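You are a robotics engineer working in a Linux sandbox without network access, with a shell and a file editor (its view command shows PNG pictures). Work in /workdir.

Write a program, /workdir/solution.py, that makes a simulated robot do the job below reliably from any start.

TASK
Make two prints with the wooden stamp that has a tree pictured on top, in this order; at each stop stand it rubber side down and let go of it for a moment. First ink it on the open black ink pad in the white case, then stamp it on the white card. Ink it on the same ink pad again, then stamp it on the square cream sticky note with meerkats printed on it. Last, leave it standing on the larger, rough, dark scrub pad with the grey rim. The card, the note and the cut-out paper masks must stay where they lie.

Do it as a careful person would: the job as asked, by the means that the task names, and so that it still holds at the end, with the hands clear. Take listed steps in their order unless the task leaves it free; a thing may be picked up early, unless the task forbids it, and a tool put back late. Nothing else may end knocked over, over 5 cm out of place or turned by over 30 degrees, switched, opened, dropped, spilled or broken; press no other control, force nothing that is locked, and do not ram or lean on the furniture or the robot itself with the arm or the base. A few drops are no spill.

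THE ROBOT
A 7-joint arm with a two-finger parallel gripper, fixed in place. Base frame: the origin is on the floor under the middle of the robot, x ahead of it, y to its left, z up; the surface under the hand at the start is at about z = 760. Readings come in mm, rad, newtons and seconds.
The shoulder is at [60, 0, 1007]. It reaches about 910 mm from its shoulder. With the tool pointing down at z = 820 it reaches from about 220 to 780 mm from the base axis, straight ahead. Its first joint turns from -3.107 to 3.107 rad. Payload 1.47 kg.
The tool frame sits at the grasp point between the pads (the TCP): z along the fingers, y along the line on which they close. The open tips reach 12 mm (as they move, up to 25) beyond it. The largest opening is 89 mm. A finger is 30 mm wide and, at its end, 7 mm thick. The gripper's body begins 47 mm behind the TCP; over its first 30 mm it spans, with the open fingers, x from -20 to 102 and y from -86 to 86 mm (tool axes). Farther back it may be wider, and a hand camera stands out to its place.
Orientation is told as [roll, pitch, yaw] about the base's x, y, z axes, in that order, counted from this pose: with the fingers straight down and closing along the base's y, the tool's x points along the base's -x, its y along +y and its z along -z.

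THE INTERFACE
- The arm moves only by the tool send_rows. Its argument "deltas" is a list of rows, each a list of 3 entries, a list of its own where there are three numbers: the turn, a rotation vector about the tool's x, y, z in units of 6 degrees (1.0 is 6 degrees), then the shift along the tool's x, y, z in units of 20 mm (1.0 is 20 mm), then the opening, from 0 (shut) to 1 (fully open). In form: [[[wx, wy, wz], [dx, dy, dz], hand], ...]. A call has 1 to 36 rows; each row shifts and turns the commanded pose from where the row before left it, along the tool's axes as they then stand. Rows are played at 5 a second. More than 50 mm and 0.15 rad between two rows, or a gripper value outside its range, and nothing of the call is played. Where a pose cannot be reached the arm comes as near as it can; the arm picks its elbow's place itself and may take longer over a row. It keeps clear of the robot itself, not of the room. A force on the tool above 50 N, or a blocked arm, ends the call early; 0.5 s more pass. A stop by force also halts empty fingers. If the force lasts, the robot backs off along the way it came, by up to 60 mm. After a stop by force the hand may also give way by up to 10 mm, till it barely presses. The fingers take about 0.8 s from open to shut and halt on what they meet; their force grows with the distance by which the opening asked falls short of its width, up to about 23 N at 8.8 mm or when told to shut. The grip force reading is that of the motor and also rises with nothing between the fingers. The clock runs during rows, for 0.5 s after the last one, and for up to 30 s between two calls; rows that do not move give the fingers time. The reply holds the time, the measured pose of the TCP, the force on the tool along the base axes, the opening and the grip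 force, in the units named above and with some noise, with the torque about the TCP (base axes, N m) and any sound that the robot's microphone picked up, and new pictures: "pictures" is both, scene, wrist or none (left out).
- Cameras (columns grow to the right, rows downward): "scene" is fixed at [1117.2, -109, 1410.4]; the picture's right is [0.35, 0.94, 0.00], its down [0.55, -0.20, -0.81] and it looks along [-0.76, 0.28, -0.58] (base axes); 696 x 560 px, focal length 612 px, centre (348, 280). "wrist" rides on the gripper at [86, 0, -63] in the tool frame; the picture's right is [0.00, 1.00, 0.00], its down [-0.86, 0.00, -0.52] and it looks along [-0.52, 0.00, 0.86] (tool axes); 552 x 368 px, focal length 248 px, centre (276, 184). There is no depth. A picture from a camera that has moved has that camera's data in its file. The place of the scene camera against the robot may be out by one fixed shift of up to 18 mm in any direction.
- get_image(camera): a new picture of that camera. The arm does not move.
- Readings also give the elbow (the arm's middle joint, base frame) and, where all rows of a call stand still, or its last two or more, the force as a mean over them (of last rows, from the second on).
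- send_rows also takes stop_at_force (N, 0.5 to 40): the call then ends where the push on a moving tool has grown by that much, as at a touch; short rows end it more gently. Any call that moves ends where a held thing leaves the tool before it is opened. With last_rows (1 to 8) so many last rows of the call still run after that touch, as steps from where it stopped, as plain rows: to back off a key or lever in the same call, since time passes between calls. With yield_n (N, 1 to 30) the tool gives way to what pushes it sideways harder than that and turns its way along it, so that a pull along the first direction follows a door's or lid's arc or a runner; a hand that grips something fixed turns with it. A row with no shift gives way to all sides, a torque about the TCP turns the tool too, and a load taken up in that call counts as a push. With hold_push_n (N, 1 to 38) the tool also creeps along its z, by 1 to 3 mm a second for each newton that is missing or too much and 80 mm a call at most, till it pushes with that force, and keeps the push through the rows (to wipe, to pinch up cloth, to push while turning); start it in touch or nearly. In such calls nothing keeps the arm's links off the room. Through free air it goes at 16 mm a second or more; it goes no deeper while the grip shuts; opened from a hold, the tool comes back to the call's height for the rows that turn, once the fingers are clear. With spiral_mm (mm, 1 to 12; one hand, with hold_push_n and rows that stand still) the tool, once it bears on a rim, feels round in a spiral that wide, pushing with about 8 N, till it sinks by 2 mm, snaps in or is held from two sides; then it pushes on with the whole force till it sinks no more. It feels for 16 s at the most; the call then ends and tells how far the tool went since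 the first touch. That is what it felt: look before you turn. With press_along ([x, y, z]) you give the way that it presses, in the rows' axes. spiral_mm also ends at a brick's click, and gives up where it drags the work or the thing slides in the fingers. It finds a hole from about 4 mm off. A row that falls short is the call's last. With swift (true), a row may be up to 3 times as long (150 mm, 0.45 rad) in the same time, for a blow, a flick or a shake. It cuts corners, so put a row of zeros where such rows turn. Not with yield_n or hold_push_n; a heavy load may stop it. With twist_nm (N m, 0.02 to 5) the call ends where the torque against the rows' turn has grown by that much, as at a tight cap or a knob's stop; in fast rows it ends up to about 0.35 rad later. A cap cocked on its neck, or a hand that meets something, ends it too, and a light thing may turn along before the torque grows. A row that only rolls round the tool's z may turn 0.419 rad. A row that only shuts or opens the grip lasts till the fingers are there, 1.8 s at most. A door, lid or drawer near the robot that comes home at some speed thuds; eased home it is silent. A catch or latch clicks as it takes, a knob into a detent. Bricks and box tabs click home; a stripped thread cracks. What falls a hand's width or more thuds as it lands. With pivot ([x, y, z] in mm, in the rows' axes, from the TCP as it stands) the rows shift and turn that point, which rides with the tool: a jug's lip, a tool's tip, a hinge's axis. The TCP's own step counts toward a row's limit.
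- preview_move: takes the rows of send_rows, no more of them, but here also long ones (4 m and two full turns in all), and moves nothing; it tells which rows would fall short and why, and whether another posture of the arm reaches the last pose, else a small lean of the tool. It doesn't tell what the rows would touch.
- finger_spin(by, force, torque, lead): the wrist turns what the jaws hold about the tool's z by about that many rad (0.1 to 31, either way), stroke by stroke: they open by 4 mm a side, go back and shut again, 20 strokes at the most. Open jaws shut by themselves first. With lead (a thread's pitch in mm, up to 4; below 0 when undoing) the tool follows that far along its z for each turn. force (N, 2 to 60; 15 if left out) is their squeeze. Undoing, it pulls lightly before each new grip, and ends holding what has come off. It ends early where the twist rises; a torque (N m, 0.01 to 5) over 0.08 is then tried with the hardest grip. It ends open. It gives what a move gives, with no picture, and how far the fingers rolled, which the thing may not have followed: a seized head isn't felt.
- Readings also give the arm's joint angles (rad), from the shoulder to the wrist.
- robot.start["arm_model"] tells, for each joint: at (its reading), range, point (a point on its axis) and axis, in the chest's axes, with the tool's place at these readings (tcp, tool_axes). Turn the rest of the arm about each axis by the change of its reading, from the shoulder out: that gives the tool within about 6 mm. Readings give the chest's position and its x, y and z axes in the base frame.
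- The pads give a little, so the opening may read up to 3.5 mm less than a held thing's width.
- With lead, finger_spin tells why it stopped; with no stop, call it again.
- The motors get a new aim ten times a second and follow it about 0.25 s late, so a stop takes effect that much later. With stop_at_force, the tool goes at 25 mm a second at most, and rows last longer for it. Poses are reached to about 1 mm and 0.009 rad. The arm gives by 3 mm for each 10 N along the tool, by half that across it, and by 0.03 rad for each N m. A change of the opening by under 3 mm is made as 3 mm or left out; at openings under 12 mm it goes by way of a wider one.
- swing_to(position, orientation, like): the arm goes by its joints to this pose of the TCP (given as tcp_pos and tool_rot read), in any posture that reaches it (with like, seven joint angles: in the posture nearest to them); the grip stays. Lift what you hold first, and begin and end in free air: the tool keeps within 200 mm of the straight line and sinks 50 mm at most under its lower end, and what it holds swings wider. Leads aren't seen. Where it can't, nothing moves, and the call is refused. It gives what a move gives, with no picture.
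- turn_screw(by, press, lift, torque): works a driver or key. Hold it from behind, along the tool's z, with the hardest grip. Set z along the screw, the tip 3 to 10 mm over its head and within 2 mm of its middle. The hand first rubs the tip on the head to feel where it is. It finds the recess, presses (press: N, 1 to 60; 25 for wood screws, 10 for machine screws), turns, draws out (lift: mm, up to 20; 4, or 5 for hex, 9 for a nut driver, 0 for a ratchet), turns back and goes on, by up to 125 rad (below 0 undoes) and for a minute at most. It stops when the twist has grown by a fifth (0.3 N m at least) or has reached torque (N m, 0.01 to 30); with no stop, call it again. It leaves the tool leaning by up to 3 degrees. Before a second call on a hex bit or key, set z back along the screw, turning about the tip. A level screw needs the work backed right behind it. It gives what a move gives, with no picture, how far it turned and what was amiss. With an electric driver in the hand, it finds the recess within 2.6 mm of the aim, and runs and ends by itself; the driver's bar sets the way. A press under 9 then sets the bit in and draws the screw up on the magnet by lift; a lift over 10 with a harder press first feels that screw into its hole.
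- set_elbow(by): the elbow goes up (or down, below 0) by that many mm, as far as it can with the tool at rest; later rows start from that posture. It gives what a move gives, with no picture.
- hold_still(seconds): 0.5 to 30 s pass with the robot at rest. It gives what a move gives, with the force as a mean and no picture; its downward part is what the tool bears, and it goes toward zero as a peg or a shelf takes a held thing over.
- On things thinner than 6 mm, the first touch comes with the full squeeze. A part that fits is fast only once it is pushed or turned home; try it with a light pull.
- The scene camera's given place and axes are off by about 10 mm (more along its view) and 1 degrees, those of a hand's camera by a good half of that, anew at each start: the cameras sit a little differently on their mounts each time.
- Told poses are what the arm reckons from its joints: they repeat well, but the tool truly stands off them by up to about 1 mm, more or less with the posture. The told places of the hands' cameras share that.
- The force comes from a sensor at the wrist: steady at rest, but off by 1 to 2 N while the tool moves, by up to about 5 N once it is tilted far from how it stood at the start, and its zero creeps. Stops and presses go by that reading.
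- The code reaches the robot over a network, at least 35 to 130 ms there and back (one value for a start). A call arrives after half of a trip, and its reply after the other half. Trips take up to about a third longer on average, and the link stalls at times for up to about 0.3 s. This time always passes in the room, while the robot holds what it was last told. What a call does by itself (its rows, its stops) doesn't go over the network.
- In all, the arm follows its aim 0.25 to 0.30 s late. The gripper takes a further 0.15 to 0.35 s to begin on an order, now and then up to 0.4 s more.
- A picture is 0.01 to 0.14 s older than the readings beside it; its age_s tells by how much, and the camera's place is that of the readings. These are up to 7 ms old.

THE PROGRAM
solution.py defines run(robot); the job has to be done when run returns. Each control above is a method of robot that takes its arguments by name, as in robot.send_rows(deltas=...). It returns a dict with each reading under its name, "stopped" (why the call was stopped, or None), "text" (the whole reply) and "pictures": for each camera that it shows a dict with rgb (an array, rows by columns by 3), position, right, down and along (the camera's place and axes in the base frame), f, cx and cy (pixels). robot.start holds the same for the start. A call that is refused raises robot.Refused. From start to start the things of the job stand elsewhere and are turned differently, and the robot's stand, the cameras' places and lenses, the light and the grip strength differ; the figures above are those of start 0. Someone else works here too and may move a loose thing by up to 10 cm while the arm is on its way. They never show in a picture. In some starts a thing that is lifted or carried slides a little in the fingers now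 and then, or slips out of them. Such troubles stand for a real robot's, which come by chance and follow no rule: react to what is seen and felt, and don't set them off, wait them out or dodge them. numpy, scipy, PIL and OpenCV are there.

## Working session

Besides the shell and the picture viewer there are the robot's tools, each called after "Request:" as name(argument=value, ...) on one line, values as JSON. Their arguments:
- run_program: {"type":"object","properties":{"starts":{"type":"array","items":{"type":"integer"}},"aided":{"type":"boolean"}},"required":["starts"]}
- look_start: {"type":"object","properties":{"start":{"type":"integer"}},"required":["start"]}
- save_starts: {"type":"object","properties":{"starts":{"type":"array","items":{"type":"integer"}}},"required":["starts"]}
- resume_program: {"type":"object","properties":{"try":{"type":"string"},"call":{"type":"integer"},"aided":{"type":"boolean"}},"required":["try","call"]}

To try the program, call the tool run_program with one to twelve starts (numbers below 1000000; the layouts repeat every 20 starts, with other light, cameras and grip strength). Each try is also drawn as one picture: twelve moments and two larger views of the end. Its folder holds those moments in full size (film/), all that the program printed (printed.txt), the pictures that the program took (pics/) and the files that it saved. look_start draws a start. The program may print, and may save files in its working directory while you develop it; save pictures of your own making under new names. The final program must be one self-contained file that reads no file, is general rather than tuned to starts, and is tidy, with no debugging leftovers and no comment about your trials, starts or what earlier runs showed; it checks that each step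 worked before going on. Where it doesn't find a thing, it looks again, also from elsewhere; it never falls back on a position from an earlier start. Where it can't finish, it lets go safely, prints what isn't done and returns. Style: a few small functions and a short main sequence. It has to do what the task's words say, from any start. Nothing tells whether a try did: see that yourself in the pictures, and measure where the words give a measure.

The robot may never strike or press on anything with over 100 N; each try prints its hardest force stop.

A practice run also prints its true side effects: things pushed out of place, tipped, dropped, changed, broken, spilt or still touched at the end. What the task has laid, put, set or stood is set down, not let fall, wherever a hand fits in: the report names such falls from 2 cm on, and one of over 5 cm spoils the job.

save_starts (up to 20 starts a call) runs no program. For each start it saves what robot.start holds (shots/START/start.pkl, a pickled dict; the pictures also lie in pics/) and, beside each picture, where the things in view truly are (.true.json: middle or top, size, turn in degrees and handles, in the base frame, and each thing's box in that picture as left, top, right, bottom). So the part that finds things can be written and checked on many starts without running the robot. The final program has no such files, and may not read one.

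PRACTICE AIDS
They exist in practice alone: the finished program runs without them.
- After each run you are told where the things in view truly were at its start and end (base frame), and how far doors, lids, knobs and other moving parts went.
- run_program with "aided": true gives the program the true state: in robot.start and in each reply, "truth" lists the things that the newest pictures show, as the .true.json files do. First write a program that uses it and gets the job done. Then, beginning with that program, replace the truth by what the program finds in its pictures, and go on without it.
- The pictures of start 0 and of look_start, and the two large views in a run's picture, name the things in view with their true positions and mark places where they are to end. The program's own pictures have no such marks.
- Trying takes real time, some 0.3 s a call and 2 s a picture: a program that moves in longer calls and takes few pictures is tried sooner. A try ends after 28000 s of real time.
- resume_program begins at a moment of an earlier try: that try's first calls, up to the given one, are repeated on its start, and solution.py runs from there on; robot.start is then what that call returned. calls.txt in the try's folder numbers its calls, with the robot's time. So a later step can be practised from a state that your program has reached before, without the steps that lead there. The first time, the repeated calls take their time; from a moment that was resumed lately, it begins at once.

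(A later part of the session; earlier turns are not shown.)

```bash
cd /workdir && ls && wc -l part_*.py && cat part_see.py
```

```text
cardpics.py
ds.py
exp_head.py
expo.py
kin.py
lib0.py
mont.py
part_act.py
part_act_015.py
part_act_017.py
part_act_v1.py
part_dev.py
part_drop.py
part_exp.py
part_see.py
part_see_017.py
part_see_6dof.py
part_see_v1.py
pics
rd.py
runs
shots
show.py
sm.py
solution.py
start0
t_card.py
t_fit.py
t_fp.py
t_scene.py
t_tip.py
t_tipfp.py
tip.py
tipview.py
tl.py
tmap.py
trk.py
v
   559 part_act.py
   497 part_act_015.py
   506 part_act_017.py
   381 part_act_v1.py
    34 part_dev.py
    16 part_drop.py
    76 part_exp.py
   281 part_see.py
   221 part_see_017.py
   217 part_see_6dof.py
   211 part_see_v1.py
  2999 total
"""Ink the tree stamp, print it on the white card and on the sticky note, and park it on the scrub pad.

Lengths are in mm and angles in rad, in the base frame unless said otherwise.
"""
from collections import namedtuple
from itertools import product

import cv2
import numpy as np
from scipy.optimize import least_squares
from scipy.spatial.transform import Rotation

TABLE = 760.0
SHOULDER = np.array([60.0, 0.0, 0.0])
UP = np.array([0.0, 0.0, 1.0])
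FINGERS_DOWN = np.diag([-1.0, 1.0, -1.0])
FULL_OPENING = 88.8
CLEAR_OPENING = 58.0
FINGER_EDGE = np.array([-15.0, 0.0, 25.0])
LEAN = np.radians(15)
GRIP_LEANS = np.radians([15, 24, 32, 0])
ROLL_LEANS = np.radians([-20, 55])
STAMP_HEIGHT = 25.0
CARRY_HEIGHT = TABLE + 42
ROLL_HEIGHT = TABLE + 68
PRESS_FORCE = 6.5
TRIES = 5

# The layers of a view: log brightness, two log colour ratios, and whether a pixel shows the room.
LIGHT, YELLOW, RED, SEEN = range(4)

# A thing is known by its top face: its size and height, the step in one layer across its edge,
# and the ranges of LIGHT, YELLOW and RED on it.
Thing = namedtuple("Thing", "name size top layer step colour")
STAMP = Thing("tree stamp", (40, 36), TABLE + 25, LIGHT, None, ((-1.0, 1), (0.12, 0.8), (-0.05, 0.35)))
INK = Thing("ink pad", (67, 88), TABLE + 26, LIGHT, -0.6, ((-5, -0.9), (-0.3, 0.3), (-0.2, 0.2)))
CARD = Thing("white card", (127, 102), TABLE + 3, LIGHT, 0.025, ((-0.45, 1), (-0.18, 0.13), (-0.12, 0.15)))
NOTE = Thing("sticky note", (76, 76), TABLE + 4, YELLOW, 0.04, ((-0.55, 1), (-0.08, 0.21), (-0.12, 0.16)))
SCRUB = Thing("scrub pad", (139, 94), TABLE + 14, LIGHT, -0.35, ((-2.0, -0.55), (-0.4, 0.1), (-0.2, 0.15)))
PADS, PAPERS = (INK, SCRUB), (CARD, NOTE)

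# The tree on the stamp, in mm from the middle of its top: the crown, then strokes with their widths.
CROWN = [(-15.2, 6.6), (-13.5, 8.6), (-10, 10.7), (-5, 12.2), (0, 12.6), (5, 12.2), (10, 10.7), (13.5, 8.6),
         (15.2, 6.6), (14, 5.6), (-14, 5.6)]
STROKES = [([(-0.1, -12.5), (0.7, -9.5), (0.9, -7), (0.4, -4)], 1.1),
           ([(0.4, -4), (-1.2, -0.5), (-3.6, 2.4), (-6.8, 5.6)], 0.9),
           ([(0.4, -4), (2.2, -0.3), (4.3, 2.7), (7, 5.6)], 0.7),
           ([(-1.1, 0), (-0.3, 5.6)], 0.45),
           ([(-7.4, -12.7), (7.2, -12.7)], 0.45)]

# The stamp's body about its middle: the rubber, and the grooved block in two convex halves.
RUBBER = [(side * x, y, z) for x, y in ((9, -15.7), (17.8, 6.3), (11.5, 12), (4, 14.7))
          for side in (-1, 1) for z in (-10.7, -13.1)]
BLOCK = [[(x * (21 - groove), y * (18.9 - groove), z) for x in (-1, 1) for y in (-1, 1)
          for z, groove in ((face, 0), (3, 1.6))] for face in (-8.7, 13.1)]

# The ways it can rest; on a side, the tree faces along the yaw.
RESTS = UPRIGHT, UPSIDE_DOWN, *SIDES = [Rotation.from_euler("zy", angles, degrees=True).as_matrix() for angles in
                                        ((0, 0), (0, 180), (0, 90), (90, 90), (180, 90), (270, 90))]

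# Edges of an open fingertip's outline as the hand camera sees it, and a point within it (tool frame).
FINGER_EDGES = np.array([[(16, 47, 12), (16, 51, 12)], [(12, 44.4, 11.2), (-11, 44.4, 11.2)],
                         [(-14.5, 44.4, 8), (-14.5, 44.4, -8)], [(16, 52, 10), (16, 52, -3)]])
FINGER_MIDDLE = np.array([4, 44.4, 0])

# Where a thing was seen: the middle of its top, or the very middle of a tipped stamp.
Spot = namedtuple("Spot", "point yaw score rest", defaults=[UPRIGHT])


# ---------------------------------------------------------------- seeing

def turned(yaw):
    return Rotation.from_rotvec(yaw * UP).as_matrix()


class View:
    """One picture, with the camera's geometry; `shift` corrects the camera's place along its own axes."""

    def __init__(self, picture, shift=(0, 0, 0)):
        axes = np.array([picture[k] for k in ("right", "down", "along")])
        lens = np.array([[picture["f"], 0, picture["cx"] - 0.5], [0, picture["f"], picture["cy"] - 0.5], [0, 0, 1]])
        self.focal, self.axes, self.matrix = picture["f"], axes, lens @ axes
        self.origin = np.array(picture["position"]) + np.array(shift) @ axes
        self.glare = np.mean(np.min(picture["rgb"], axis=2) > 250)
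        red, green, blue = cv2.split(np.log(np.asarray(picture["rgb"], np.float32) + 8))
        light = (red + green + blue) / 3
        light -= float(np.percentile(light, 85))
        self.layers = cv2.merge([light, (red + green) / 2 - blue, red - green, np.ones_like(light)])

    def project(self, points):
        rays = (points - self.origin) @ self.matrix.T
        return rays[..., :2] / rays[..., 2:]

    def sample(self, layer, points):
        """Values of a picture-sized array at a 2-D array of points in the room."""
        return cv2.remap(layer, self.project(points).astype(np.float32), None, cv2.INTER_LINEAR,
                         borderMode=cv2.BORDER_REPLICATE)

    def hide(self, points):
        """Mark what lies behind the hull of these points as unseen."""
        hull = cv2.convexHull(self.project(np.asarray(points, float)).astype(np.int32))
        self.layers[..., SEEN] *= cv2.fillConvexPoly(np.ones(self.layers.shape[:2], np.uint8), hull, 0)

    def pixel_size(self, point):
        return abs((point - self.origin) @ self.axes[2]) / self.focal

    def smoothed(self, centre, cell):
        """The layers, blurred to suit a grid of this cell size around `centre`."""
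        return cv2.GaussianBlur(self.layers, (0, 0), max(0.3, 0.6 * cell / self.pixel_size(centre)))

    def from_above(self, layers, centre, yaw, half, cell):
        """The level plane through `centre`, redrawn on a square grid that is turned by `yaw`."""
        steps = turned(yaw)[:, :2] * cell
        corner = centre - steps @ [half, half] - self.origin
        return cv2.warpPerspective(layers, self.matrix @ np.column_stack([steps, corner]), (2 * half + 1,) * 2,
                                   flags=cv2.INTER_LINEAR | cv2.WARP_INVERSE_MAP)


def tree_drawing(cell, blur):
    """The flat part of the stamp's top, 1 on wood and 0 on the tree, and the place of each of its cells."""
    fine = 10
    canvas = np.ones((601, 601), np.float32)
    pixels = lambda points: np.round(np.array(points) * fine + 300).astype(np.int32)
    cv2.fillPoly(canvas, [pixels(CROWN)], 0)
    for points, width in STROKES:
        cv2.polylines(canvas, [pixels(points)], False, 0, max(1, int(width * fine) - 1))
    canvas = cv2.GaussianBlur(canvas, (0, 0), blur * fine)
    x, y = np.meshgrid(*(np.arange(-(half // cell), half // cell + 1) * cell for half in (17.5, 15.5)))
    return canvas[pixels(y), pixels(x)], np.dstack([x, y, np.zeros_like(x)])


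def coloured_like(thing, patch):
    """1 where the patch shows the thing's colour, else 0."""
    low, high = np.array([*thing.colour, (0.98, 2)], float).T
    return (cv2.inRange(patch, low, high) > 0).astype(np.float32)


def colour_share(thing, patch, cell):
    """For each place, the share of the thing's visible face that has the right colour."""
    seen = (patch[..., SEEN] > 0.98).astype(np.float32)
    box = tuple(int(0.9 * side / cell) | 1 for side in thing.size)
    return cv2.blur(coloured_like(thing, patch), box) / (cv2.blur(seen, box) + 0.01)


def outline_scores(thing, patch, cell, least_seen):
    """For each place, how well the four edges of the thing's face show around it (1 at best)."""
    value, seen = patch[..., thing.layer], patch[..., SEEN] > 0.98
    band, steps, shares = int(round(3 / cell + 0.01)), [], []
    for axis, across, length in ((1, *thing.size), (0, *thing.size[::-1])):
        both = (np.roll(seen, -band, axis) & np.roll(seen, band, axis)).astype(np.float32)
        step = np.tanh((np.roll(value, -band, axis) - np.roll(value, band, axis)) / thing.step) * both
        box = (1, int(0.9 * length / cell) | 1)[::2 * axis - 1]
        step, both, half = cv2.blur(step, box), cv2.blur(both, box), int(round(across / 2 / cell))
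        steps += [np.roll(step, half, axis), -np.roll(step, -half, axis)]
        shares += [np.roll(both, half, axis), np.roll(both, -half, axis)]
    steps, shares = np.array(steps), np.array(shares)
    mean = steps.sum(0) / np.maximum(shares.sum(0), 4 * least_seen)
    worst = ((steps + 0.05) / (shares + 0.05)).min(0)
    return mean * (0.5 + 0.5 * worst)


def tree_scores(patch, tree):
    """For each place, the correlation with the tree; faint or half hidden matches count less."""
    light, box = np.exp(patch[..., LIGHT]), tree.shape[::-1]
    padded = cv2.copyMakeBorder(light, *np.repeat(tree.shape, 2) // 2, cv2.BORDER_REPLICATE)
    spread = np.sqrt(np.maximum(cv2.blur(light ** 2, box) / cv2.blur(light, box) ** 2 - 1, 0))
    whole = cv2.blur(patch[..., SEEN], box) > 0.97
    return cv2.matchTemplate(padded, tree, cv2.TM_CCOEFF_NORMED) * np.minimum(spread / 0.15, 1) * whole


def best_match(view, thing, centre, radius, cell, yaws, least_seen):
    """The best place and turn for the thing within `radius` of `centre`, at the height of `centre`."""
    half = int((radius + max(thing.size) / 2 + 8) / cell)
    layers = view.smoothed(centre, cell)
    x, y = np.meshgrid(*[np.arange(-half, half + 1) * cell] * 2)
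    tree = tree_drawing(cell, 0.8 * cell)[0]
    best = Spot(centre, 0.0, 0.0)
    for yaw in yaws:
        patch = view.from_above(layers, centre, yaw, half, cell)
        scores = tree_scores(patch, tree) if thing is STAMP else outline_scores(thing, patch, cell, least_seen)
        scores *= np.minimum(colour_share(thing, patch, cell) / (0.6 if thing is STAMP else 0.9), 1)
        at = np.unravel_index(np.argmax(scores * (x ** 2 + y ** 2 <= radius ** 2)), scores.shape)
        if scores[at] > best.score:
            best = Spot(centre + turned(yaw) @ [x[at], y[at], 0], yaw, float(scores[at]))
    return best


def detect(view, thing, centre, radius, least_seen=0.8):
    """Search coarsely in every turn, then finely around the best match."""
    yaws = np.arange(0, 360, 12) if thing is STAMP else np.arange(0, 90 if thing is NOTE else 180, 5)
    coarse = best_match(view, thing, centre, radius, 2.0 if thing is STAMP else 3.0, np.radians(yaws), least_seen)
    return best_match(view, thing, coarse.point, 5, 1.0, coarse.yaw + np.radians(np.arange(-6, 7)), least_seen)


def fit_stamp(view, guess):
    """Refine the place, height and turn of the stamp's top on a close picture."""
    pixel, sight = view.pixel_size(guess.point), guess.point - view.origin
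    tree, grid = tree_drawing(0.35, 0.7 * pixel)
    light, probes = np.exp(view.layers[..., LIGHT]), np.diag([0.2, 0.2, 1, 0.01])

    def detail(image, blur):
        image = cv2.GaussianBlur(image, (0, 0), blur / 0.35) - cv2.GaussianBlur(image, (0, 0), 3 * blur / 0.35)
        return (image - image.mean()).ravel() / (np.linalg.norm(image - image.mean()) + 1e-6)

    def spot(change, score=0.0):
        return Spot(guess.point + [*change[:2], 0] + change[2] * sight / sight[2], guess.yaw + change[3], score)

    def misfit(change, blur, wanted):
        point, yaw, *_ = spot(change)
        return detail(view.sample(light, point + grid @ turned(yaw).T), blur) - wanted

    def slopes(change, *args):
        return np.array([(misfit(change + d, *args) - misfit(change - d, *args)) / (2 * d.sum()) for d in probes]).T

    change = np.zeros(4)
    for blur in (2.5, 1.2, 0.6):
        fit = least_squares(misfit, change, slopes, x_scale=probes.diagonal(), max_nfev=20, args=(blur, detail(tree, blur)))
        change = fit.x
    return spot(change, 1 - fit.cost)


def body_drawing(eye, axes, cell):
    """The stamp's body with these axes, seen from `eye` on its level plane: how yellow, how red, and where wooden."""
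    side, fine = 2 * int(36 / cell) + 1, 4
    canvas = np.zeros((side * fine, side * fine, 3), np.float32)
    parts = [(RUBBER, (1, 1, 0))] + [(half, (1, 0.35, 1)) for half in BLOCK]
    for corners, colour in parts[::1 if eye @ axes[:, 2] > -8 else -1]:
        rays = np.array(corners) @ axes.T - eye
        flat = (eye - rays * eye[2] / rays[:, 2:])[:, :2]
        cv2.fillConvexPoly(canvas, cv2.convexHull(((flat / cell + side / 2) * fine).astype(np.int32)), colour)
    return cv2.split(cv2.resize(canvas, (side, side), interpolation=cv2.INTER_AREA))


def body_matches(view, centre, radius, cell, rests, yaws):
    """For each rest and yaw, the best place for the stamp's body around `centre`."""
    patch = view.from_above(view.smoothed(centre, cell), centre, 0, int((radius + 36) / cell), cell)
    layers, wooden = cv2.split(patch), coloured_like(STAMP, patch)
    for rest, yaw in product(rests, yaws):
        yellow, red, wood = body_drawing(view.origin - centre, turned(yaw) @ rest, cell)
        scores = (cv2.matchTemplate(layers[YELLOW], yellow, cv2.TM_CCOEFF_NORMED)
                  + cv2.matchTemplate(layers[RED], red, cv2.TM_CCOEFF_NORMED)) / 2
        scores *= np.minimum(cv2.matchTemplate(wooden, wood, cv2.TM_CCORR) / wood.sum() / 0.7, 1)
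        _, score, _, at = cv2.minMaxLoc(scores)
        yield Spot(centre + np.append((np.array(at) - len(scores) // 2) * cell, 0), yaw, score, rest)


def see_tipped(view, near, radius):
    """A stamp that lies on its side or back, on the table or on a pad; or None."""
    best = lambda spots: max(spots, key=lambda spot: spot.score)
    rough = best(body_matches(view, np.array([*near[:2], STAMP.top]), radius, 2.0, RESTS, np.radians(range(0, 360, 15))))
    yaws = rough.yaw + np.radians([quarter + trim for quarter in range(0, 360, 90) for trim in range(-10, 11, 5)])
    sight, spots = rough.point - view.origin, []
    for ground, rest in product((TABLE + 1, SCRUB.top, INK.top), RESTS):
        rise = ground + abs(rest[2]) @ [*STAMP.size, STAMP_HEIGHT] / 2 - rough.point[2]
        spots += body_matches(view, rough.point + rise * sight / sight[2], 14, 1.0, [rest], yaws)
    stamp = best(spots)
    return stamp if stamp.score > 0.74 and stamp.rest is not UPRIGHT else None


def camera_shift(pictures, tcp, tool):
    """How far the hand camera sits off its told place, from the outline of the open fingers.

    The pictures show different backgrounds; `tcp` and `tool` go with the first of them.
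    """
    view = View(dict(pictures[0], rgb=np.max([p["rgb"] for p in pictures], axis=0)))
    light = cv2.GaussianBlur(np.exp(view.layers[..., LIGHT]), (0, 0), 0.8)
    inner, outer = [], []
    for side in ([1, 1, 1], [1, -1, 1]):
        middle = tcp + tool @ (FINGER_MIDDLE * side)
        for a, b in tcp + (FINGER_EDGES * side) @ tool.T:
            inward = np.cross(b - a, a - view.origin)
            inward *= 0.6 * np.sign(inward @ (middle - a)) / np.linalg.norm(inward)
            inner.append(np.linspace(a, b, 10) + inward)
            outer.append(np.linspace(a, b, 10) - inward)
    shift = np.zeros(3)
    for span, count in ((15, 31), (1.5, 13)):
        shifts = shift + np.array(np.meshgrid(*[np.linspace(-span, span, count)] * 3)).reshape(3, -1).T
        dark, bright = (view.sample(light, np.vstack(points) - (shifts @ view.axes)[:, None]) for points in (inner, outer))
        scores = (bright - dark).mean(1)
        shift = shifts[np.argmax(scores)]
    return shift, scores.max()
```

```bash
cd /workdir && cat part_act.py
```

```text
# ---------------------------------------------------------------- moving

# The hand points down; its camera side faces `heading`, and the fingers lean that way by `lean`.
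Pose = namedtuple("Pose", "point heading lean")


class Setback(Exception):
    """A step did not work and may be tried again."""


class Stuck(Exception):
    """A step has failed too often."""


def wrapped(angle):
    return (angle + np.pi) % (2 * np.pi) - np.pi


def polar(point):
    """Distance and bearing from the shoulder."""
    x, y, _ = point - SHOULDER
    return np.hypot(x, y), np.arctan2(y, x)


def ahead(heading):
    return turned(heading)[:, 0]


def gap(a, b):
    return np.linalg.norm((a - b)[:2])


def at_height(place, z):
    return place._replace(point=np.array([*place.point[:2], z]))


def moved(place, offset):
    return place._replace(point=place.point + offset)


def tool_axes(pose):
    return Rotation.from_euler("yz", [-pose.lean, pose.heading]).as_matrix() @ np.diag([1.0, -1.0, -1.0])


def path(start, end, step):
    """Poses from `start` to `end`, round the shoulder, in steps that fit one row each."""
    ends = []
    for pose in (start, end):
        reach, bearing = polar(pose.point)
        ends.append(np.array([reach, bearing, pose.point[2], wrapped(pose.heading - bearing), pose.lean]))
    out, swing, rise, twist, lean = ends[1] - ends[0]
    length = np.linalg.norm([out, swing * max(ends[0][0], ends[1][0]), rise])
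    count = int(max(length, np.hypot(swing + twist, lean) * 300) / step) + 1
    return [Pose(SHOULDER + reach * ahead(bearing) + z * UP, bearing + twist, lean)
            for reach, bearing, z, twist, lean in np.linspace(*ends, count + 1)[1:]]


class Hand:
    """The arm, its gripper and its camera. `aim` is the pose that was last commanded."""

    def __init__(self, robot):
        self.robot, self.reply = robot, robot.start
        self.opening, self.shift, self.aim = FULL_OPENING, np.zeros(3), self.pose()
        self.failed_grips = []

    def frame(self):
        turn = Rotation.from_euler("xyz", self.reply["tool_rot"]).as_matrix()
        return np.array(self.reply["tcp_pos"]), turn @ FINGERS_DOWN

    def pose(self):
        tcp, tool = self.frame()
        return Pose(tcp, np.arctan2(tool[0, 1], -tool[1, 1]), np.arcsin(tool[2, 0]))

    def holding(self):
        return self.opening == 0 and self.reply["gripper_width"] > 30

    def has_failed(self, grip):
        return any(gap(grip.point, old.point) < 15 and abs(wrapped(grip.heading - old.heading)) < 0.3
                   for old in self.failed_grips)

    def rows(self, poses, step):
        rows, last = [], self.aim
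        for goal in poses:
            for pose in path(last, goal, step):
                axes = tool_axes(last)
                turn = Rotation.from_matrix(axes.T @ tool_axes(pose)).as_rotvec(degrees=True)
                shift = (pose.point - last.point) @ axes
                rows.append([(turn / 6).tolist(), (shift / 20).tolist(), self.opening / FULL_OPENING])
                last = pose
        return rows

    def still(self, count):
        return [[[0, 0, 0], [0, 0, 0], self.opening / FULL_OPENING]] * count

    def can_reach(self, *poses):
        """Whether the arm could follow these poses from where it is."""
        return "would fall short" not in self.robot.preview_move(deltas=self.rows(poses, 200))["text"]

    def play(self, rows, end, **options):
        """Send rows that lead to the pose `end`; False if they ended early."""
        for first in range(0, len(rows), 36):
            self.reply = self.robot.send_rows(deltas=rows[first:first + 36], **options)
            if self.reply["stopped"] or any(news in self.reply["text"] for news in ("a touch in row", "out of reach")):
                self.aim = self.pose()
                return False
        self.aim = end
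        return True

    def move(self, *poses, step=35):
        """Go through free air and come to rest."""
        if not self.play(self.rows(poses, step) + self.still(1), poses[-1]):
            raise Setback(f"the arm {self.reply['stopped'] or 'fell short of its aim'}")
        if np.linalg.norm(self.frame()[0] - self.aim.point) > 2.5:
            self.play(self.still(2), self.aim)

    def feel(self, pose, step):
        """Go slowly toward the pose; True if something was touched first."""
        return not self.play(self.rows([pose], step), pose, stop_at_force=3)

    def ease_down(self, pose):
        """Creep down to the pose, or to the lightest touch, and take the load off again at once."""
        step = max(0.8, np.linalg.norm(pose.point - self.aim.point) / 30)
        rows = self.rows([pose], step) + self.rows([moved(self.aim, 2 * UP)], 5)
        self.play(rows, moved(pose, 2 * UP), stop_at_force=1.8, last_rows=1)

    def push(self, depth):
        """Aim this much lower and rest; returns the upward force on the tool."""
        pose = moved(self.aim, -depth * UP)
        self.play(self.rows([pose], 5) + self.still(3), pose)
        return self.reply["ft_force"][2]

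    def rise(self, z):
        if self.aim.point[2] < z - 1:
            self.move(at_height(self.aim, z), step=15)

    def grip(self, opening):
        if opening != self.opening:
            self.opening = opening
            self.play(self.still(3), self.aim)

    def swing(self, pose):
        """Go to a pose by the joints, into the plain posture with the elbow up; False if that failed."""
        angles = Rotation.from_matrix(tool_axes(pose) @ FINGERS_DOWN).as_euler("xyz")
        try:
            self.reply = self.robot.swing_to(position=pose.point.tolist(), orientation=angles.tolist(),
                                             like=[float(polar(pose.point)[1]), 0, 0, 2, 0, 1, 0])
        except self.robot.Refused:
            return False
        self.aim = self.pose() if self.reply["stopped"] else pose
        return not self.reply["stopped"]

    def raise_elbow(self):
        """Bring the elbow back up if it has wandered to one side."""
        side = np.cross(UP, ahead(polar(self.aim.point)[1]))
        if abs((self.reply["elbow"] - SHOULDER) @ side) > 80:
            self.reply = self.robot.set_elbow(by=150)

    def picture(self, camera):
        return self.robot.get_image(camera=camera)["pictures"][camera]

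    def view(self):
        """What the hand camera sees past the fingers."""
        view, (tcp, tool) = View(self.picture("wrist"), self.shift), self.frame()
        half = self.reply["gripper_width"] / 2
        tip = 15 + 13 * np.sqrt(max(0, 1 - half / 44.4))
        finger = np.array([(x, half + y, z) for x in (-18, 19) for y, z in ((-1, tip), (11, tip), (-1, -35), (32, -35))])
        for side in (1, -1):
            view.hide(tcp + (finger * [1, side, 1]) @ tool.T)
        return view


# ---------------------------------------------------------------- finding things

def hide_stamp(view, stamp):
    box = np.array([(x, y, z) for x in (-23, 23) for y in (-21, 21) for z in (-27, 1)])
    view.hide(stamp.point + box @ turned(stamp.yaw).T)


def see_stamp(view, near, radius):
    """The upright tree stamp on a close picture, or None; it may stand on the table or on a pad."""
    for top in (near[2], STAMP.top, STAMP.top + 13, STAMP.top + 26):
        rough = detect(view, STAMP, np.array([*near[:2], top]), radius)
        stamp = fit_stamp(view, rough) if rough.score > 0.5 else rough
        if stamp.score > 0.85 and STAMP.top - 12 < stamp.point[2] < STAMP.top + 40:
            return at_height(stamp, max(stamp.point[2], STAMP.top))
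    return None


def see(view, thing, near, radius, least_seen=0.8):
    """The thing on a picture of the hand camera, or None."""
    if thing is STAMP:
        return see_stamp(view, near, radius) or see_tipped(view, near, radius)
    spot = detect(view, thing, near, radius, least_seen)
    return spot if spot.score > 0.64 else None


def outward_pose(reach, bearing, z):
    bearing = np.clip(bearing, -2.3, 2.3)
    return Pose(SHOULDER + reach * ahead(bearing) + z * UP, bearing, LEAN)


def viewpoint(point, height=150):
    reach, bearing = polar(point)
    return outward_pose(np.clip(reach - 30, 290, 735), bearing, point[2] + height)


class Finder:
    """Finds things, and remembers where each was last seen."""

    def __init__(self, hand):
        self.hand, self.last = hand, {}
        scene = View(hand.robot.start["pictures"]["scene"])
        for thing in (STAMP, INK, CARD, NOTE, SCRUB):
            self.last.update({thing: point for point in self.spotted(scene, thing, SHOULDER, 850, 0.6)})

    @staticmethod
    def spotted(view, thing, centre, radius, least_score):
        spot = detect(view, thing, np.array([*centre[:2], thing.top]), radius)
        return [spot.point] if spot.score > least_score else []

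    def middle(self):
        """The bearing of the things seen so far, or else of the hand."""
        return polar(np.mean(list(self.last.values()) or [self.hand.aim.point], axis=0))[1]

    def look_from(self, pose, thing):
        """A view from this pose. White on white needs a picture without glare, and the exposure varies."""
        hand = self.hand
        hand.grip(FULL_OPENING)
        hand.rise(min(pose.point[2], TABLE + 110))
        hand.play(hand.rows([pose], 35) + hand.still(3), pose)
        hand.raise_elbow()
        views = [hand.view()]
        while thing in PAPERS and views[-1].glare > 0.06 and len(views) < 10:
            hand.play(hand.still(1), hand.aim)
            views.append(hand.view())
        return min(views, key=lambda view: view.glare)

    def guesses(self, thing):
        """Places worth a close look: the last one, what the fixed camera sees, what a sweep of the table shows."""
        if thing in self.last:
            yield self.last[thing]
        yield from self.spotted(View(self.hand.picture("scene")), thing, SHOULDER, 850, 0.6)
        for bearing in self.middle() + np.array([0, 0.7, -0.7, 1.4, -1.4]):
            for reach in (680, 450):
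                view = self.look_from(outward_pose(reach, bearing, TABLE + 240), thing)
                below = self.hand.aim.point
                yield from self.spotted(view, thing, below, 350, 0.5)
                if thing is STAMP and (tipped := see_tipped(view, below, 250)):
                    yield tipped.point

    def find(self, thing, stamp=None):
        """Where the thing is now, from a close look straight at it; `stamp` may hide a part of it."""
        for point in self.guesses(thing):
            for height in (150, 150, 110, 85) if thing in PAPERS else (150, 150, 110):
                view = self.look_from(viewpoint(point, height), thing)
                if stamp:
                    hide_stamp(view, stamp)
                spot = see(view, thing, point, 130)
                if spot and gap(spot.point, point) < 45:
                    self.last[thing] = spot.point
                    return spot
                point = spot.point if spot else point
        raise Setback(f"the {thing.name} is not to be seen")


# ---------------------------------------------------------------- handling the stamp

def grip_pose(foot, heading, lean):
    """The hand round a stamp that stands at `foot`, with the lowest corner of the fingers 7 mm up."""
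    height = 7 + 23 * np.cos(lean) + 15 * np.sin(lean)
    return Pose(foot + height * UP - (height - 18) * np.tan(lean) * ahead(heading), heading, lean)


def foot_of(stamp):
    return stamp.point - STAMP_HEIGHT * UP


def square_headings(spot):
    """The headings along the spot's edges that the wrist can take, the most outward one first."""
    twist = lambda heading: abs(wrapped(heading - polar(spot.point)[1]))
    return sorted((h for h in spot.yaw + np.arange(4) * np.pi / 2 if twist(h) < 2.8), key=twist)


def carry_pose(point, heading, lean):
    return grip_pose(np.array([*point[:2], CARRY_HEIGHT]), heading, lean)


def leeway(pose):
    """Poses a little nearer, farther and lower, so that the arm never works at the limit of its reach."""
    return [moved(pose, out * ahead(polar(pose.point)[1]) - 4 * UP) for out in (-18, 8)]


def place_heading(hand, goal, lean, *before):
    """A heading with which the arm can set the stamp on the goal, if possible square to it; or None."""
    best, *others = square_headings(goal)
    for heading in (best, polar(goal.point)[1], *others):
        over, down = carry_pose(goal.point, heading, lean), grip_pose(goal.point, heading, lean)
        if hand.can_reach(*before, moved(over, -55 * ahead(heading)), over, *leeway(down)):
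            return heading
    return None


def plan_grip(hand, stamp, goal):
    """A grip on the stamp that has not failed before, and with which the arm also reaches the goal."""
    for lean, heading in product(GRIP_LEANS, square_headings(stamp)):
        grip = grip_pose(foot_of(stamp), heading, lean)
        way = (moved(grip, 40 * UP), *leeway(grip), moved(grip, 20 * UP))
        if not hand.has_failed(grip) and hand.can_reach(*way) and place_heading(hand, goal, lean, *way) is not None:
            return grip
    raise Setback("the arm cannot reach both the stamp and its goal")


def hover(hand, stamp, heading, lean):
    """Bring the open hand just above the stamp, and return the stamp's place as seen from there."""
    hand.grip(CLEAR_OPENING)
    for _ in range(4):
        hand.move(moved(grip_pose(foot_of(stamp), heading, lean), 38 * UP))
        last, stamp = stamp, see_stamp(hand.view(), stamp.point, 110)
        if stamp is None:
            break
        if np.linalg.norm(stamp.point - last.point) < 8:
            return stamp
    raise Setback("the stamp is no longer under the hand")


def pick_up(hand, stamp, grip):
    """Take the stamp and lift it. Returns its top in the tool frame, and its turn against the heading."""
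    stamp = hover(hand, stamp, grip.heading, grip.lean)
    grip = grip_pose(foot_of(stamp), grip.heading + wrapped(4 * (stamp.yaw - grip.heading)) / 4, grip.lean)
    hand.move(moved(grip, 26 * UP))
    if hand.feel(grip, 8):
        hand.failed_grips.append(grip)
        raise Setback("the fingers did not get down beside the stamp")
    hand.grip(0)
    if not 32 < hand.reply["gripper_width"] < 44:
        hand.grip(CLEAR_OPENING)
        raise Setback("the fingers did not close on the stamp's sides")
    hand.rise(carry_pose(stamp.point, grip.heading, grip.lean).point[2])
    return (stamp.point - grip.point) @ tool_axes(grip), stamp.yaw - grip.heading


def stamp_in_hand(hand, view, held):
    """Where the held stamp is; it may have slid down since it was taken."""
    if not hand.holding():
        raise Setback("the stamp slipped out of the fingers")
    tcp, tool = hand.frame()
    expected = Spot(tcp + tool @ held[0], hand.aim.heading + held[1], 1.0)
    for slide in (0, 6, 12):
        seen = fit_stamp(view, moved(expected, -slide * UP))
        if seen.score > 0.8 and np.linalg.norm(seen.point - expected.point) < 22:
            return seen
    return expected


def look_again(hand, pad, goal, over, held):
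    """Look at the pad from close by, past the held stamp. Returns `goal` if it is still there, else its new place."""
    for back in (55, 0):
        hand.move(moved(over, -back * ahead(over.heading)), step=25)
        view = hand.view()
        hide_stamp(view, stamp_in_hand(hand, view, held))
        seen = goal if see(view, pad, goal.point, 6, 0.35) else see(view, pad, goal.point, 110, 0.35)
        if seen:
            return seen
    raise Setback(f"the {pad.name} is no longer where it was")


def carry(hand, thing, goal, held):
    """Bring the stamp over the thing, and return the thing's place."""
    for _ in range(4):
        heading = place_heading(hand, goal, hand.aim.lean)
        if heading is None:
            break
        over = carry_pose(goal.point, heading, hand.aim.lean)
        seen = look_again(hand, thing, goal, over, held) if thing in PADS else goal
        if seen is goal:
            hand.move(over, step=25)
            return goal
        goal = seen
    raise Setback(f"the {thing.name} could not be reached")


def set_down(hand, point, held, on_pad):
    """Lower the stamp onto the point and let go. It must not bear on paper while held, as that drags the paper."""
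    offset = point - foot_of(stamp_in_hand(hand, hand.view(), held))
    if offset[2] < -14:
        hand.move(moved(hand.aim, offset + 12 * UP), step=10)
        offset = point - foot_of(stamp_in_hand(hand, hand.view(), held))
    hand.ease_down(moved(hand.aim, offset + (-6 if on_pad else 1) * UP))
    hand.grip(CLEAR_OPENING)
    hand.rise(hand.aim.point[2] + 34)


def transfer(hand, finder, stamp, thing, goal):
    """Carry the stamp onto the thing; if that proves impossible on the way, put it back."""
    grip = plan_grip(hand, stamp, goal)
    try:
        held = pick_up(hand, stamp, grip)
        try:
            point, on_pad = carry(hand, thing, goal, held).point, thing in PADS
        except Setback:
            if not hand.holding():
                raise
            point, on_pad = foot_of(stamp), False
            hand.move(carry_pose(point, grip.heading, grip.lean), step=25)
        set_down(hand, point, held, on_pad)
    finally:
        finder.last[STAMP] = np.array([*hand.aim.point[:2], STAMP.top])


def centred_pose(middle, heading, lean):
    """The hand with the stamp's middle between its fingertips."""
    pose = Pose(middle, heading, lean)
    return moved(pose, -21 * tool_axes(pose)[:, 2])


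def plan_roll(hand, stamp, scrub, goal):
    """Poses to take a tipped stamp, lift it, bring it over a pad and lower it, a quarter turn nearer to upright.

    The last turn ends on the goal, the others on the scrub pad; a stamp out of reach for a turn is only moved there.
    """
    on_side = stamp.rest is not UPSIDE_DOWN
    headings = [stamp.yaw, stamp.yaw + np.pi] if on_side else square_headings(stamp)
    ways = [(heading, *ROLL_LEANS, goal if on_side else scrub) for heading in headings[:1 if on_side else 4]]
    ways += [(heading, lean, lean, scrub) for lean, heading in product(GRIP_LEANS, headings)]
    for (heading, lean, new_lean, pad), twist in product(ways, (1.2, -1.2, 0.6, -0.6)):
        take, lift = (centred_pose(at_height(stamp, z).point, heading, lean) for z in (stamp.point[2], ROLL_HEIGHT))
        over, lower = (centred_pose(at_height(pad, z).point, polar(pad.point)[1] + twist, new_lean)
                       for z in (ROLL_HEIGHT, pad.point[2] + 8))
        if not hand.has_failed(take) and hand.can_reach(lift, *leeway(take), lift, over, *leeway(lower)):
            return take, lift, over, lower
    raise Setback("the tipped stamp is out of reach")


def roll(hand, finder, stamp, goal):
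    """Turn a tipped stamp a quarter turn toward upright."""
    take, lift, over, lower = plan_roll(hand, stamp, finder.find(SCRUB, stamp), goal)
    hand.grip(CLEAR_OPENING + 6)
    hand.move(at_height(take, max(take.point[2] + 40, TABLE + 70)))
    if hand.feel(take, 5):
        hand.move(moved(hand.aim, 4 * UP))
    hand.grip(0)
    if not hand.holding():
        hand.failed_grips.append(take)
        raise Setback("the fingers missed the tipped stamp")
    try:
        hand.move(lift, step=15)
        hand.move(over, step=25)
        hand.feel(lower, 2)
        hand.grip(CLEAR_OPENING)
    finally:
        finder.last[STAMP] = np.array([*hand.aim.point[:2], STAMP.top])


def stands_on(stamp, goal):
    return stamp.rest is UPRIGHT and gap(stamp.point, goal.point) < 12 and abs((foot_of(stamp) - goal.point)[2]) < 10


def stand_on(hand, finder, thing, tries):
    """Look, and move the stamp, until it is seen standing free in the middle of the thing. Returns it, or None."""
    for left in range(tries, -1, -1):
        try:
            stamp = finder.find(STAMP)
            goal = finder.find(thing, stamp)
            if stands_on(stamp, goal):
                return stamp
            if left and stamp.rest is UPRIGHT:
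                transfer(hand, finder, stamp, thing, goal)
            elif left and thing in PADS:
                roll(hand, finder, stamp, goal)
        except Setback as trouble:
            print(f"On the way to the {thing.name}: {trouble}.")
            let_go(hand)
    return None


def press(hand, stamp):
    """Press the standing stamp down with the edge of the shut fingers, until the force is felt."""
    heading = polar(stamp.point)[1]
    stamp = hover(hand, stamp, heading, LEAN)
    hand.grip(0)
    touch = Pose(stamp.point - tool_axes(hand.aim) @ FINGER_EDGE, heading, LEAN)
    hand.move(moved(touch, 8 * UP))
    unloaded = hand.push(0)
    pressed = hand.feel(moved(touch, -8 * UP), 2) and any(hand.push(1.5) - unloaded > PRESS_FORCE for _ in range(6))
    hand.rise(touch.point[2] + 20)
    if not pressed:
        raise Setback("the fingers did not bear on the stamp")


def let_go(hand):
    """Set down whatever is held, open the fingers and draw the hand up."""
    if hand.holding():
        hand.feel(at_height(hand.aim, TABLE + 20), 2)
    hand.grip(max(hand.opening, CLEAR_OPENING))
    above = at_height(hand.aim, max(hand.aim.point[2], TABLE + 110))
    hand.play(hand.rows([above], 15), above)


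# ---------------------------------------------------------------- the job

def get_ready(hand, finder):
    """Turn the hand camera outward over the table and calibrate it."""
    bearings = (finder.middle(), polar(hand.aim.point)[1])
    for bearing, reach in product(bearings, (580, 480)):
        if hand.swing(outward_pose(reach, bearing, TABLE + 200)):
            break
    hand.shift, _ = camera_shift([hand.picture("wrist"), hand.robot.start["pictures"]["wrist"]], *hand.frame())


def bring_to_pad(hand, finder, pad):
    stamp = stand_on(hand, finder, pad, 2 * TRIES)
    if stamp is None:
        raise Stuck(f"the stamp could not be stood on the {pad.name}")
    return stamp


def print_shows(finder, stamp):
    """Whether the paper bears a dark mark where this stamp stood."""
    view = finder.look_from(viewpoint(foot_of(stamp)), STAMP)
    light = view.from_above(view.layers, foot_of(stamp), stamp.yaw, 20, 1.0)[..., LIGHT]
    return np.diff(np.percentile(light, [5, 70]))[0] > 0.25


def make_print(hand, finder, paper, next_pad):
    """Ink the stamp, press it on the paper, move it on and look at the print. After a mishap it is inked anew."""
    for _ in range(TRIES):
        try:
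            press(hand, bring_to_pad(hand, finder, INK))
            stamp = stand_on(hand, finder, paper, 1)
            if stamp is None:
                continue
            press(hand, stamp)
        except Setback as trouble:
            print(f"While pressing: {trouble}.")
            let_go(hand)
            continue
        bring_to_pad(hand, finder, next_pad)
        if print_shows(finder, stamp):
            return
        print(f"No print shows on the {paper.name}.")
    raise Stuck(f"no print could be made on the {paper.name}")


def run(robot):
    hand = Hand(robot)
    finder = Finder(hand)
    todo = ["the print on the card", "the print on the note", "the stamp's place on the scrub pad"]
    try:
        get_ready(hand, finder)
        for paper, next_pad in ((CARD, INK), (NOTE, SCRUB)):
            make_print(hand, finder, paper, next_pad)
            todo.pop(0)
        bring_to_pad(hand, finder, SCRUB)
        print("Both prints are made, and the stamp stands on the scrub pad.")
    except (Setback, Stuck, robot.Refused) as trouble:
        let_go(hand)
        print(f"Stopped: {trouble}. Not done: {', '.join(todo)}.")
```

```bash
cd /workdir && cat part_dev.py part_drop.py rd.py sm.py; ls runs
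```

```text
import pickle as _pk, traceback as _tb, time as _tm
_L = []
class _R:
    def __init__(s, r): s._r = r; s.start = r.start; s.Refused = r.Refused; s.n = 0
    def __getattr__(s, name):
        f = getattr(s._r, name)
        def g(**k):
            try: o = f(**k)
            except s._r.Refused as e:
                _L.append(('refused', s.n, name, str(e))); raise
            s.n += 1
            _L.append(('call', s.n, name, k, {a: b for a, b in o.items() if a not in ('pictures',)}))
            return o
        return g
def _wrap(name):
    f = globals()[name]
    def g(*a, **k):
        o = f(*a, **k)
        _L.append(('fn', name, [x.name if isinstance(x, Thing) else tuple(x) if isinstance(x, tuple) else x for x in a if isinstance(x, (tuple, np.ndarray, int, float))], tuple(o) if isinstance(o, tuple) and not any(isinstance(x, tuple) for x in o) else repr(o)))
        return o
    globals()[name] = g
for _n in ('see_tipped', 'plan_roll', 'detect', 'fit_stamp', 'camera_shift', 'plan_grip', 'carry', 'stands_on', 'print_shows'):
    if _n in globals(): _wrap(_n)
_play = Hand.play
def _p(self, *a, **k):
    o = _play(self, *a, **k); _L.append(('aim', tuple(self.aim), tuple(self.pose()))); return o
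Hand.play = _p
_run = run
def run(robot):
    _L.clear(); _L.append(('start', {a: b for a, b in robot.start.items() if a != 'pictures'}))
    try: _run(_R(robot))
    finally: _pk.dump(_L, open('log.pkl', 'wb'))

_carry0 = carry
_drops = {'n': 0}
def carry(hand, thing, goal, held):
    rng = _drops.setdefault('rng', np.random.default_rng(int(abs(hand.robot.start['tcp_pos'][0]) * 10)))
    if thing in PAPERS and _drops['n'] < (2 if thing is CARD else 4):
        _drops['n'] += 1
        a = polar(hand.aim.point)[1] + np.pi + rng.uniform(-1.7, 1.7)
        edge = moved(hand.aim, ahead(a) * rng.uniform(42, 62) + 3 * UP); end = moved(edge, 50 * ahead(a))
        rows = hand.rows([edge], 25); hand.aim = edge; hand.opening = CLEAR_OPENING
        hand.play(rows + hand.still(2), edge)
        hand.play(hand.still(3), edge)
        t = [t for t in hand.reply.get('truth', []) if t['name'] == 'wooden tree stamp']
        print('DROP', t and (t[0]['centre'], t[0]['tilt']))
        raise Setback('dropped')
    return _carry0(hand, thing, goal, held)
import sys,pickle,numpy as np
np.set_printoptions(precision=1,suppress=True,linewidth=200)
NM={'tree stamp':'wooden tree stamp','ink pad':'black ink pad','white card':'white stamped card','sticky note':'stamped sticky note','scrub pad':'stamp scrub pad'}
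def read(d,mode):
    L=pickle.load(open(d+'/log.pkl','rb')); T={}; n=0
    for e in L:
        if e[0] in('start','call'):
            o=e[-1]
            for t in o.get('truth',[]): T[t['name']]=t
        if e[0]=='call':
            n=e[1]
            if e[2]=='preview_move':
                if 'p' in mode: print(n,'preview',o['text'][:150])
            elif e[2]!='get_image' and ('c' in mode or (o.get('stopped') and 's' in mode)):
                print(n,e[2][:5],len(e[3].get('deltas',[])),'t',o['time'],np.array(o['tcp_pos']),'F',np.array(o['ft_force']),'w',o['gripper_width'],(o['stopped'] or '')[:90], np.array(o['joint angles']) if 'j' in mode else '')
        elif e[0]=='aim' and 'a' in mode: print('      err',e[2][0]-e[1][0],np.degrees((np.array(e[2][1:])-e[1][1:]+np.pi)%(2*np.pi)-np.pi))
        elif e[0]=='refused': print(e)
        elif e[0]=='fn' and 'f' in mode:
            if e[1] in('detect','fit_stamp'):
                nm=e[2][0] if e[1]=='detect' else 'tree stamp'; t=T.get(NM[nm]); o=e[3]
                if e[1]=='detect' and nm=='tree stamp' and o[2]>.8: continue
                err=o[0]-[*t['centre'][:2],t['foot_top_z'][1] if 'foot_top_z' in t else 763] if t else None
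                ye=(np.degrees(o[1])-t['yaw']+45)%90-45 if t and 'yaw' in t else 0
                print(f'  {n} {e[1]} {nm} {o[2]:.2f} at',o[0].round(),'err',err,f'{ye:.1f}', t.get('tilt','') if t else '')
            elif e[1]=='plan_grip': print('  grip',e[3][0],np.degrees(e[3][1:]))
            elif e[1]!='carry': print('  ',e[1],e[3])
if __name__=='__main__':
    for d in sys.argv[2:]: print('==',d); read(d,sys.argv[1])
"""short summary of runs: detection margins, press forces, release gaps, displacements"""
import sys,pickle,numpy as np
from rd import NM
np.set_printoptions(precision=1,suppress=True,linewidth=200)
def summ(d):
    L=pickle.load(open(d+'/log.pkl','rb')); T={}; T0={}; det={}; press=[]; gaps=[]; touches=[]; prev=None; ev=[]; inpress=False
    for e in L:
        if e[0] in('start','call'):
            o=e[-1]
            for t in o.get('truth',[]):
                if t['name']!='curled spare mask':
                    if t['name'] in T and t['name']!='wooden tree stamp' and np.abs(np.array(t['centre'])-T[t['name']]['centre'])[:2].max()>2.5: ev.append((e[1],t['name'][:14],(np.array(t['centre'])-T[t['name']]['centre'])[:2].tolist()))
                    T[t['name']]=t; T0.setdefault(t['name'],t)
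        if e[0]=='call' and e[2]=='send_rows':
            k=e[3]
            if 'last_rows' in k:
                s=T.get('wooden tree stamp'); gaps.append((int(s['foot_top_z'][0]) if s else 0,'T' if 'a touch in' in o['text'] else ''))
            if o['gripper_width']<3 and o['ft_force'][2]>4 and len(k['deltas'])==4:
                f=np.array(o['ft_force']); x=(round(float(f[2]),1),round(float(np.hypot(*f[:2])),1))
                if inpress: press[-1]=x
                else: press.append(x)
                inpress=True
            else: inpress=False
            if o['stopped'] and 'as much as was asked' not in o['stopped']: ev.append((e[1],o['stopped'][17:45]))
        if e[0]=='fn' and e[1]=='camera_shift': print('  shift',e[3][0],round(float(e[3][1]),2))
        if e[0]=='fn' and e[1]=='detect' and e[2][0]!='tree stamp' and e[2][2]<200:
            t=T.get(NM[e[2][0]]); o3=e[3]
            det.setdefault(e[2][0],[]).append(f'{o3[2]:.2f}/{np.linalg.norm(o3[0][:2]-t["centre"][:2]):.0f}' if t else f'{o3[2]:.2f}')
    print('  ',' | '.join(k.split()[-1 if k[0] in 'ws' and k[1]!='c' else 0]+' '+' '.join(v) for k,v in det.items()))
    print('   press',press,'release z',' '.join(f'{a}{b}' for a,b in gaps),ev)
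for d in sys.argv[1:]:
    print(d.split('/')[-1]); summ(d)
002_start0
003_start0
004_start0
004_start5
005_start0
006_start0
007_start0
008_start0
009_start0
010_start0
010_start15
010_start5
011_start1
011_start17
011_start2
011_start3
011_start4
011_start5
012_start5
015_start42
015_start5
015_start56
015_start6
015_start7
015_start8
016_start5
017_start10
017_start11
017_start12
017_start13
017_start14
017_start18
017_start19
017_start42
017_start6
017_start9
018_start16
019_start13
019_start14
019_start27
019_start42
019_start5
019_start8
020_start21
020_start22
020_start35
020_start38
```

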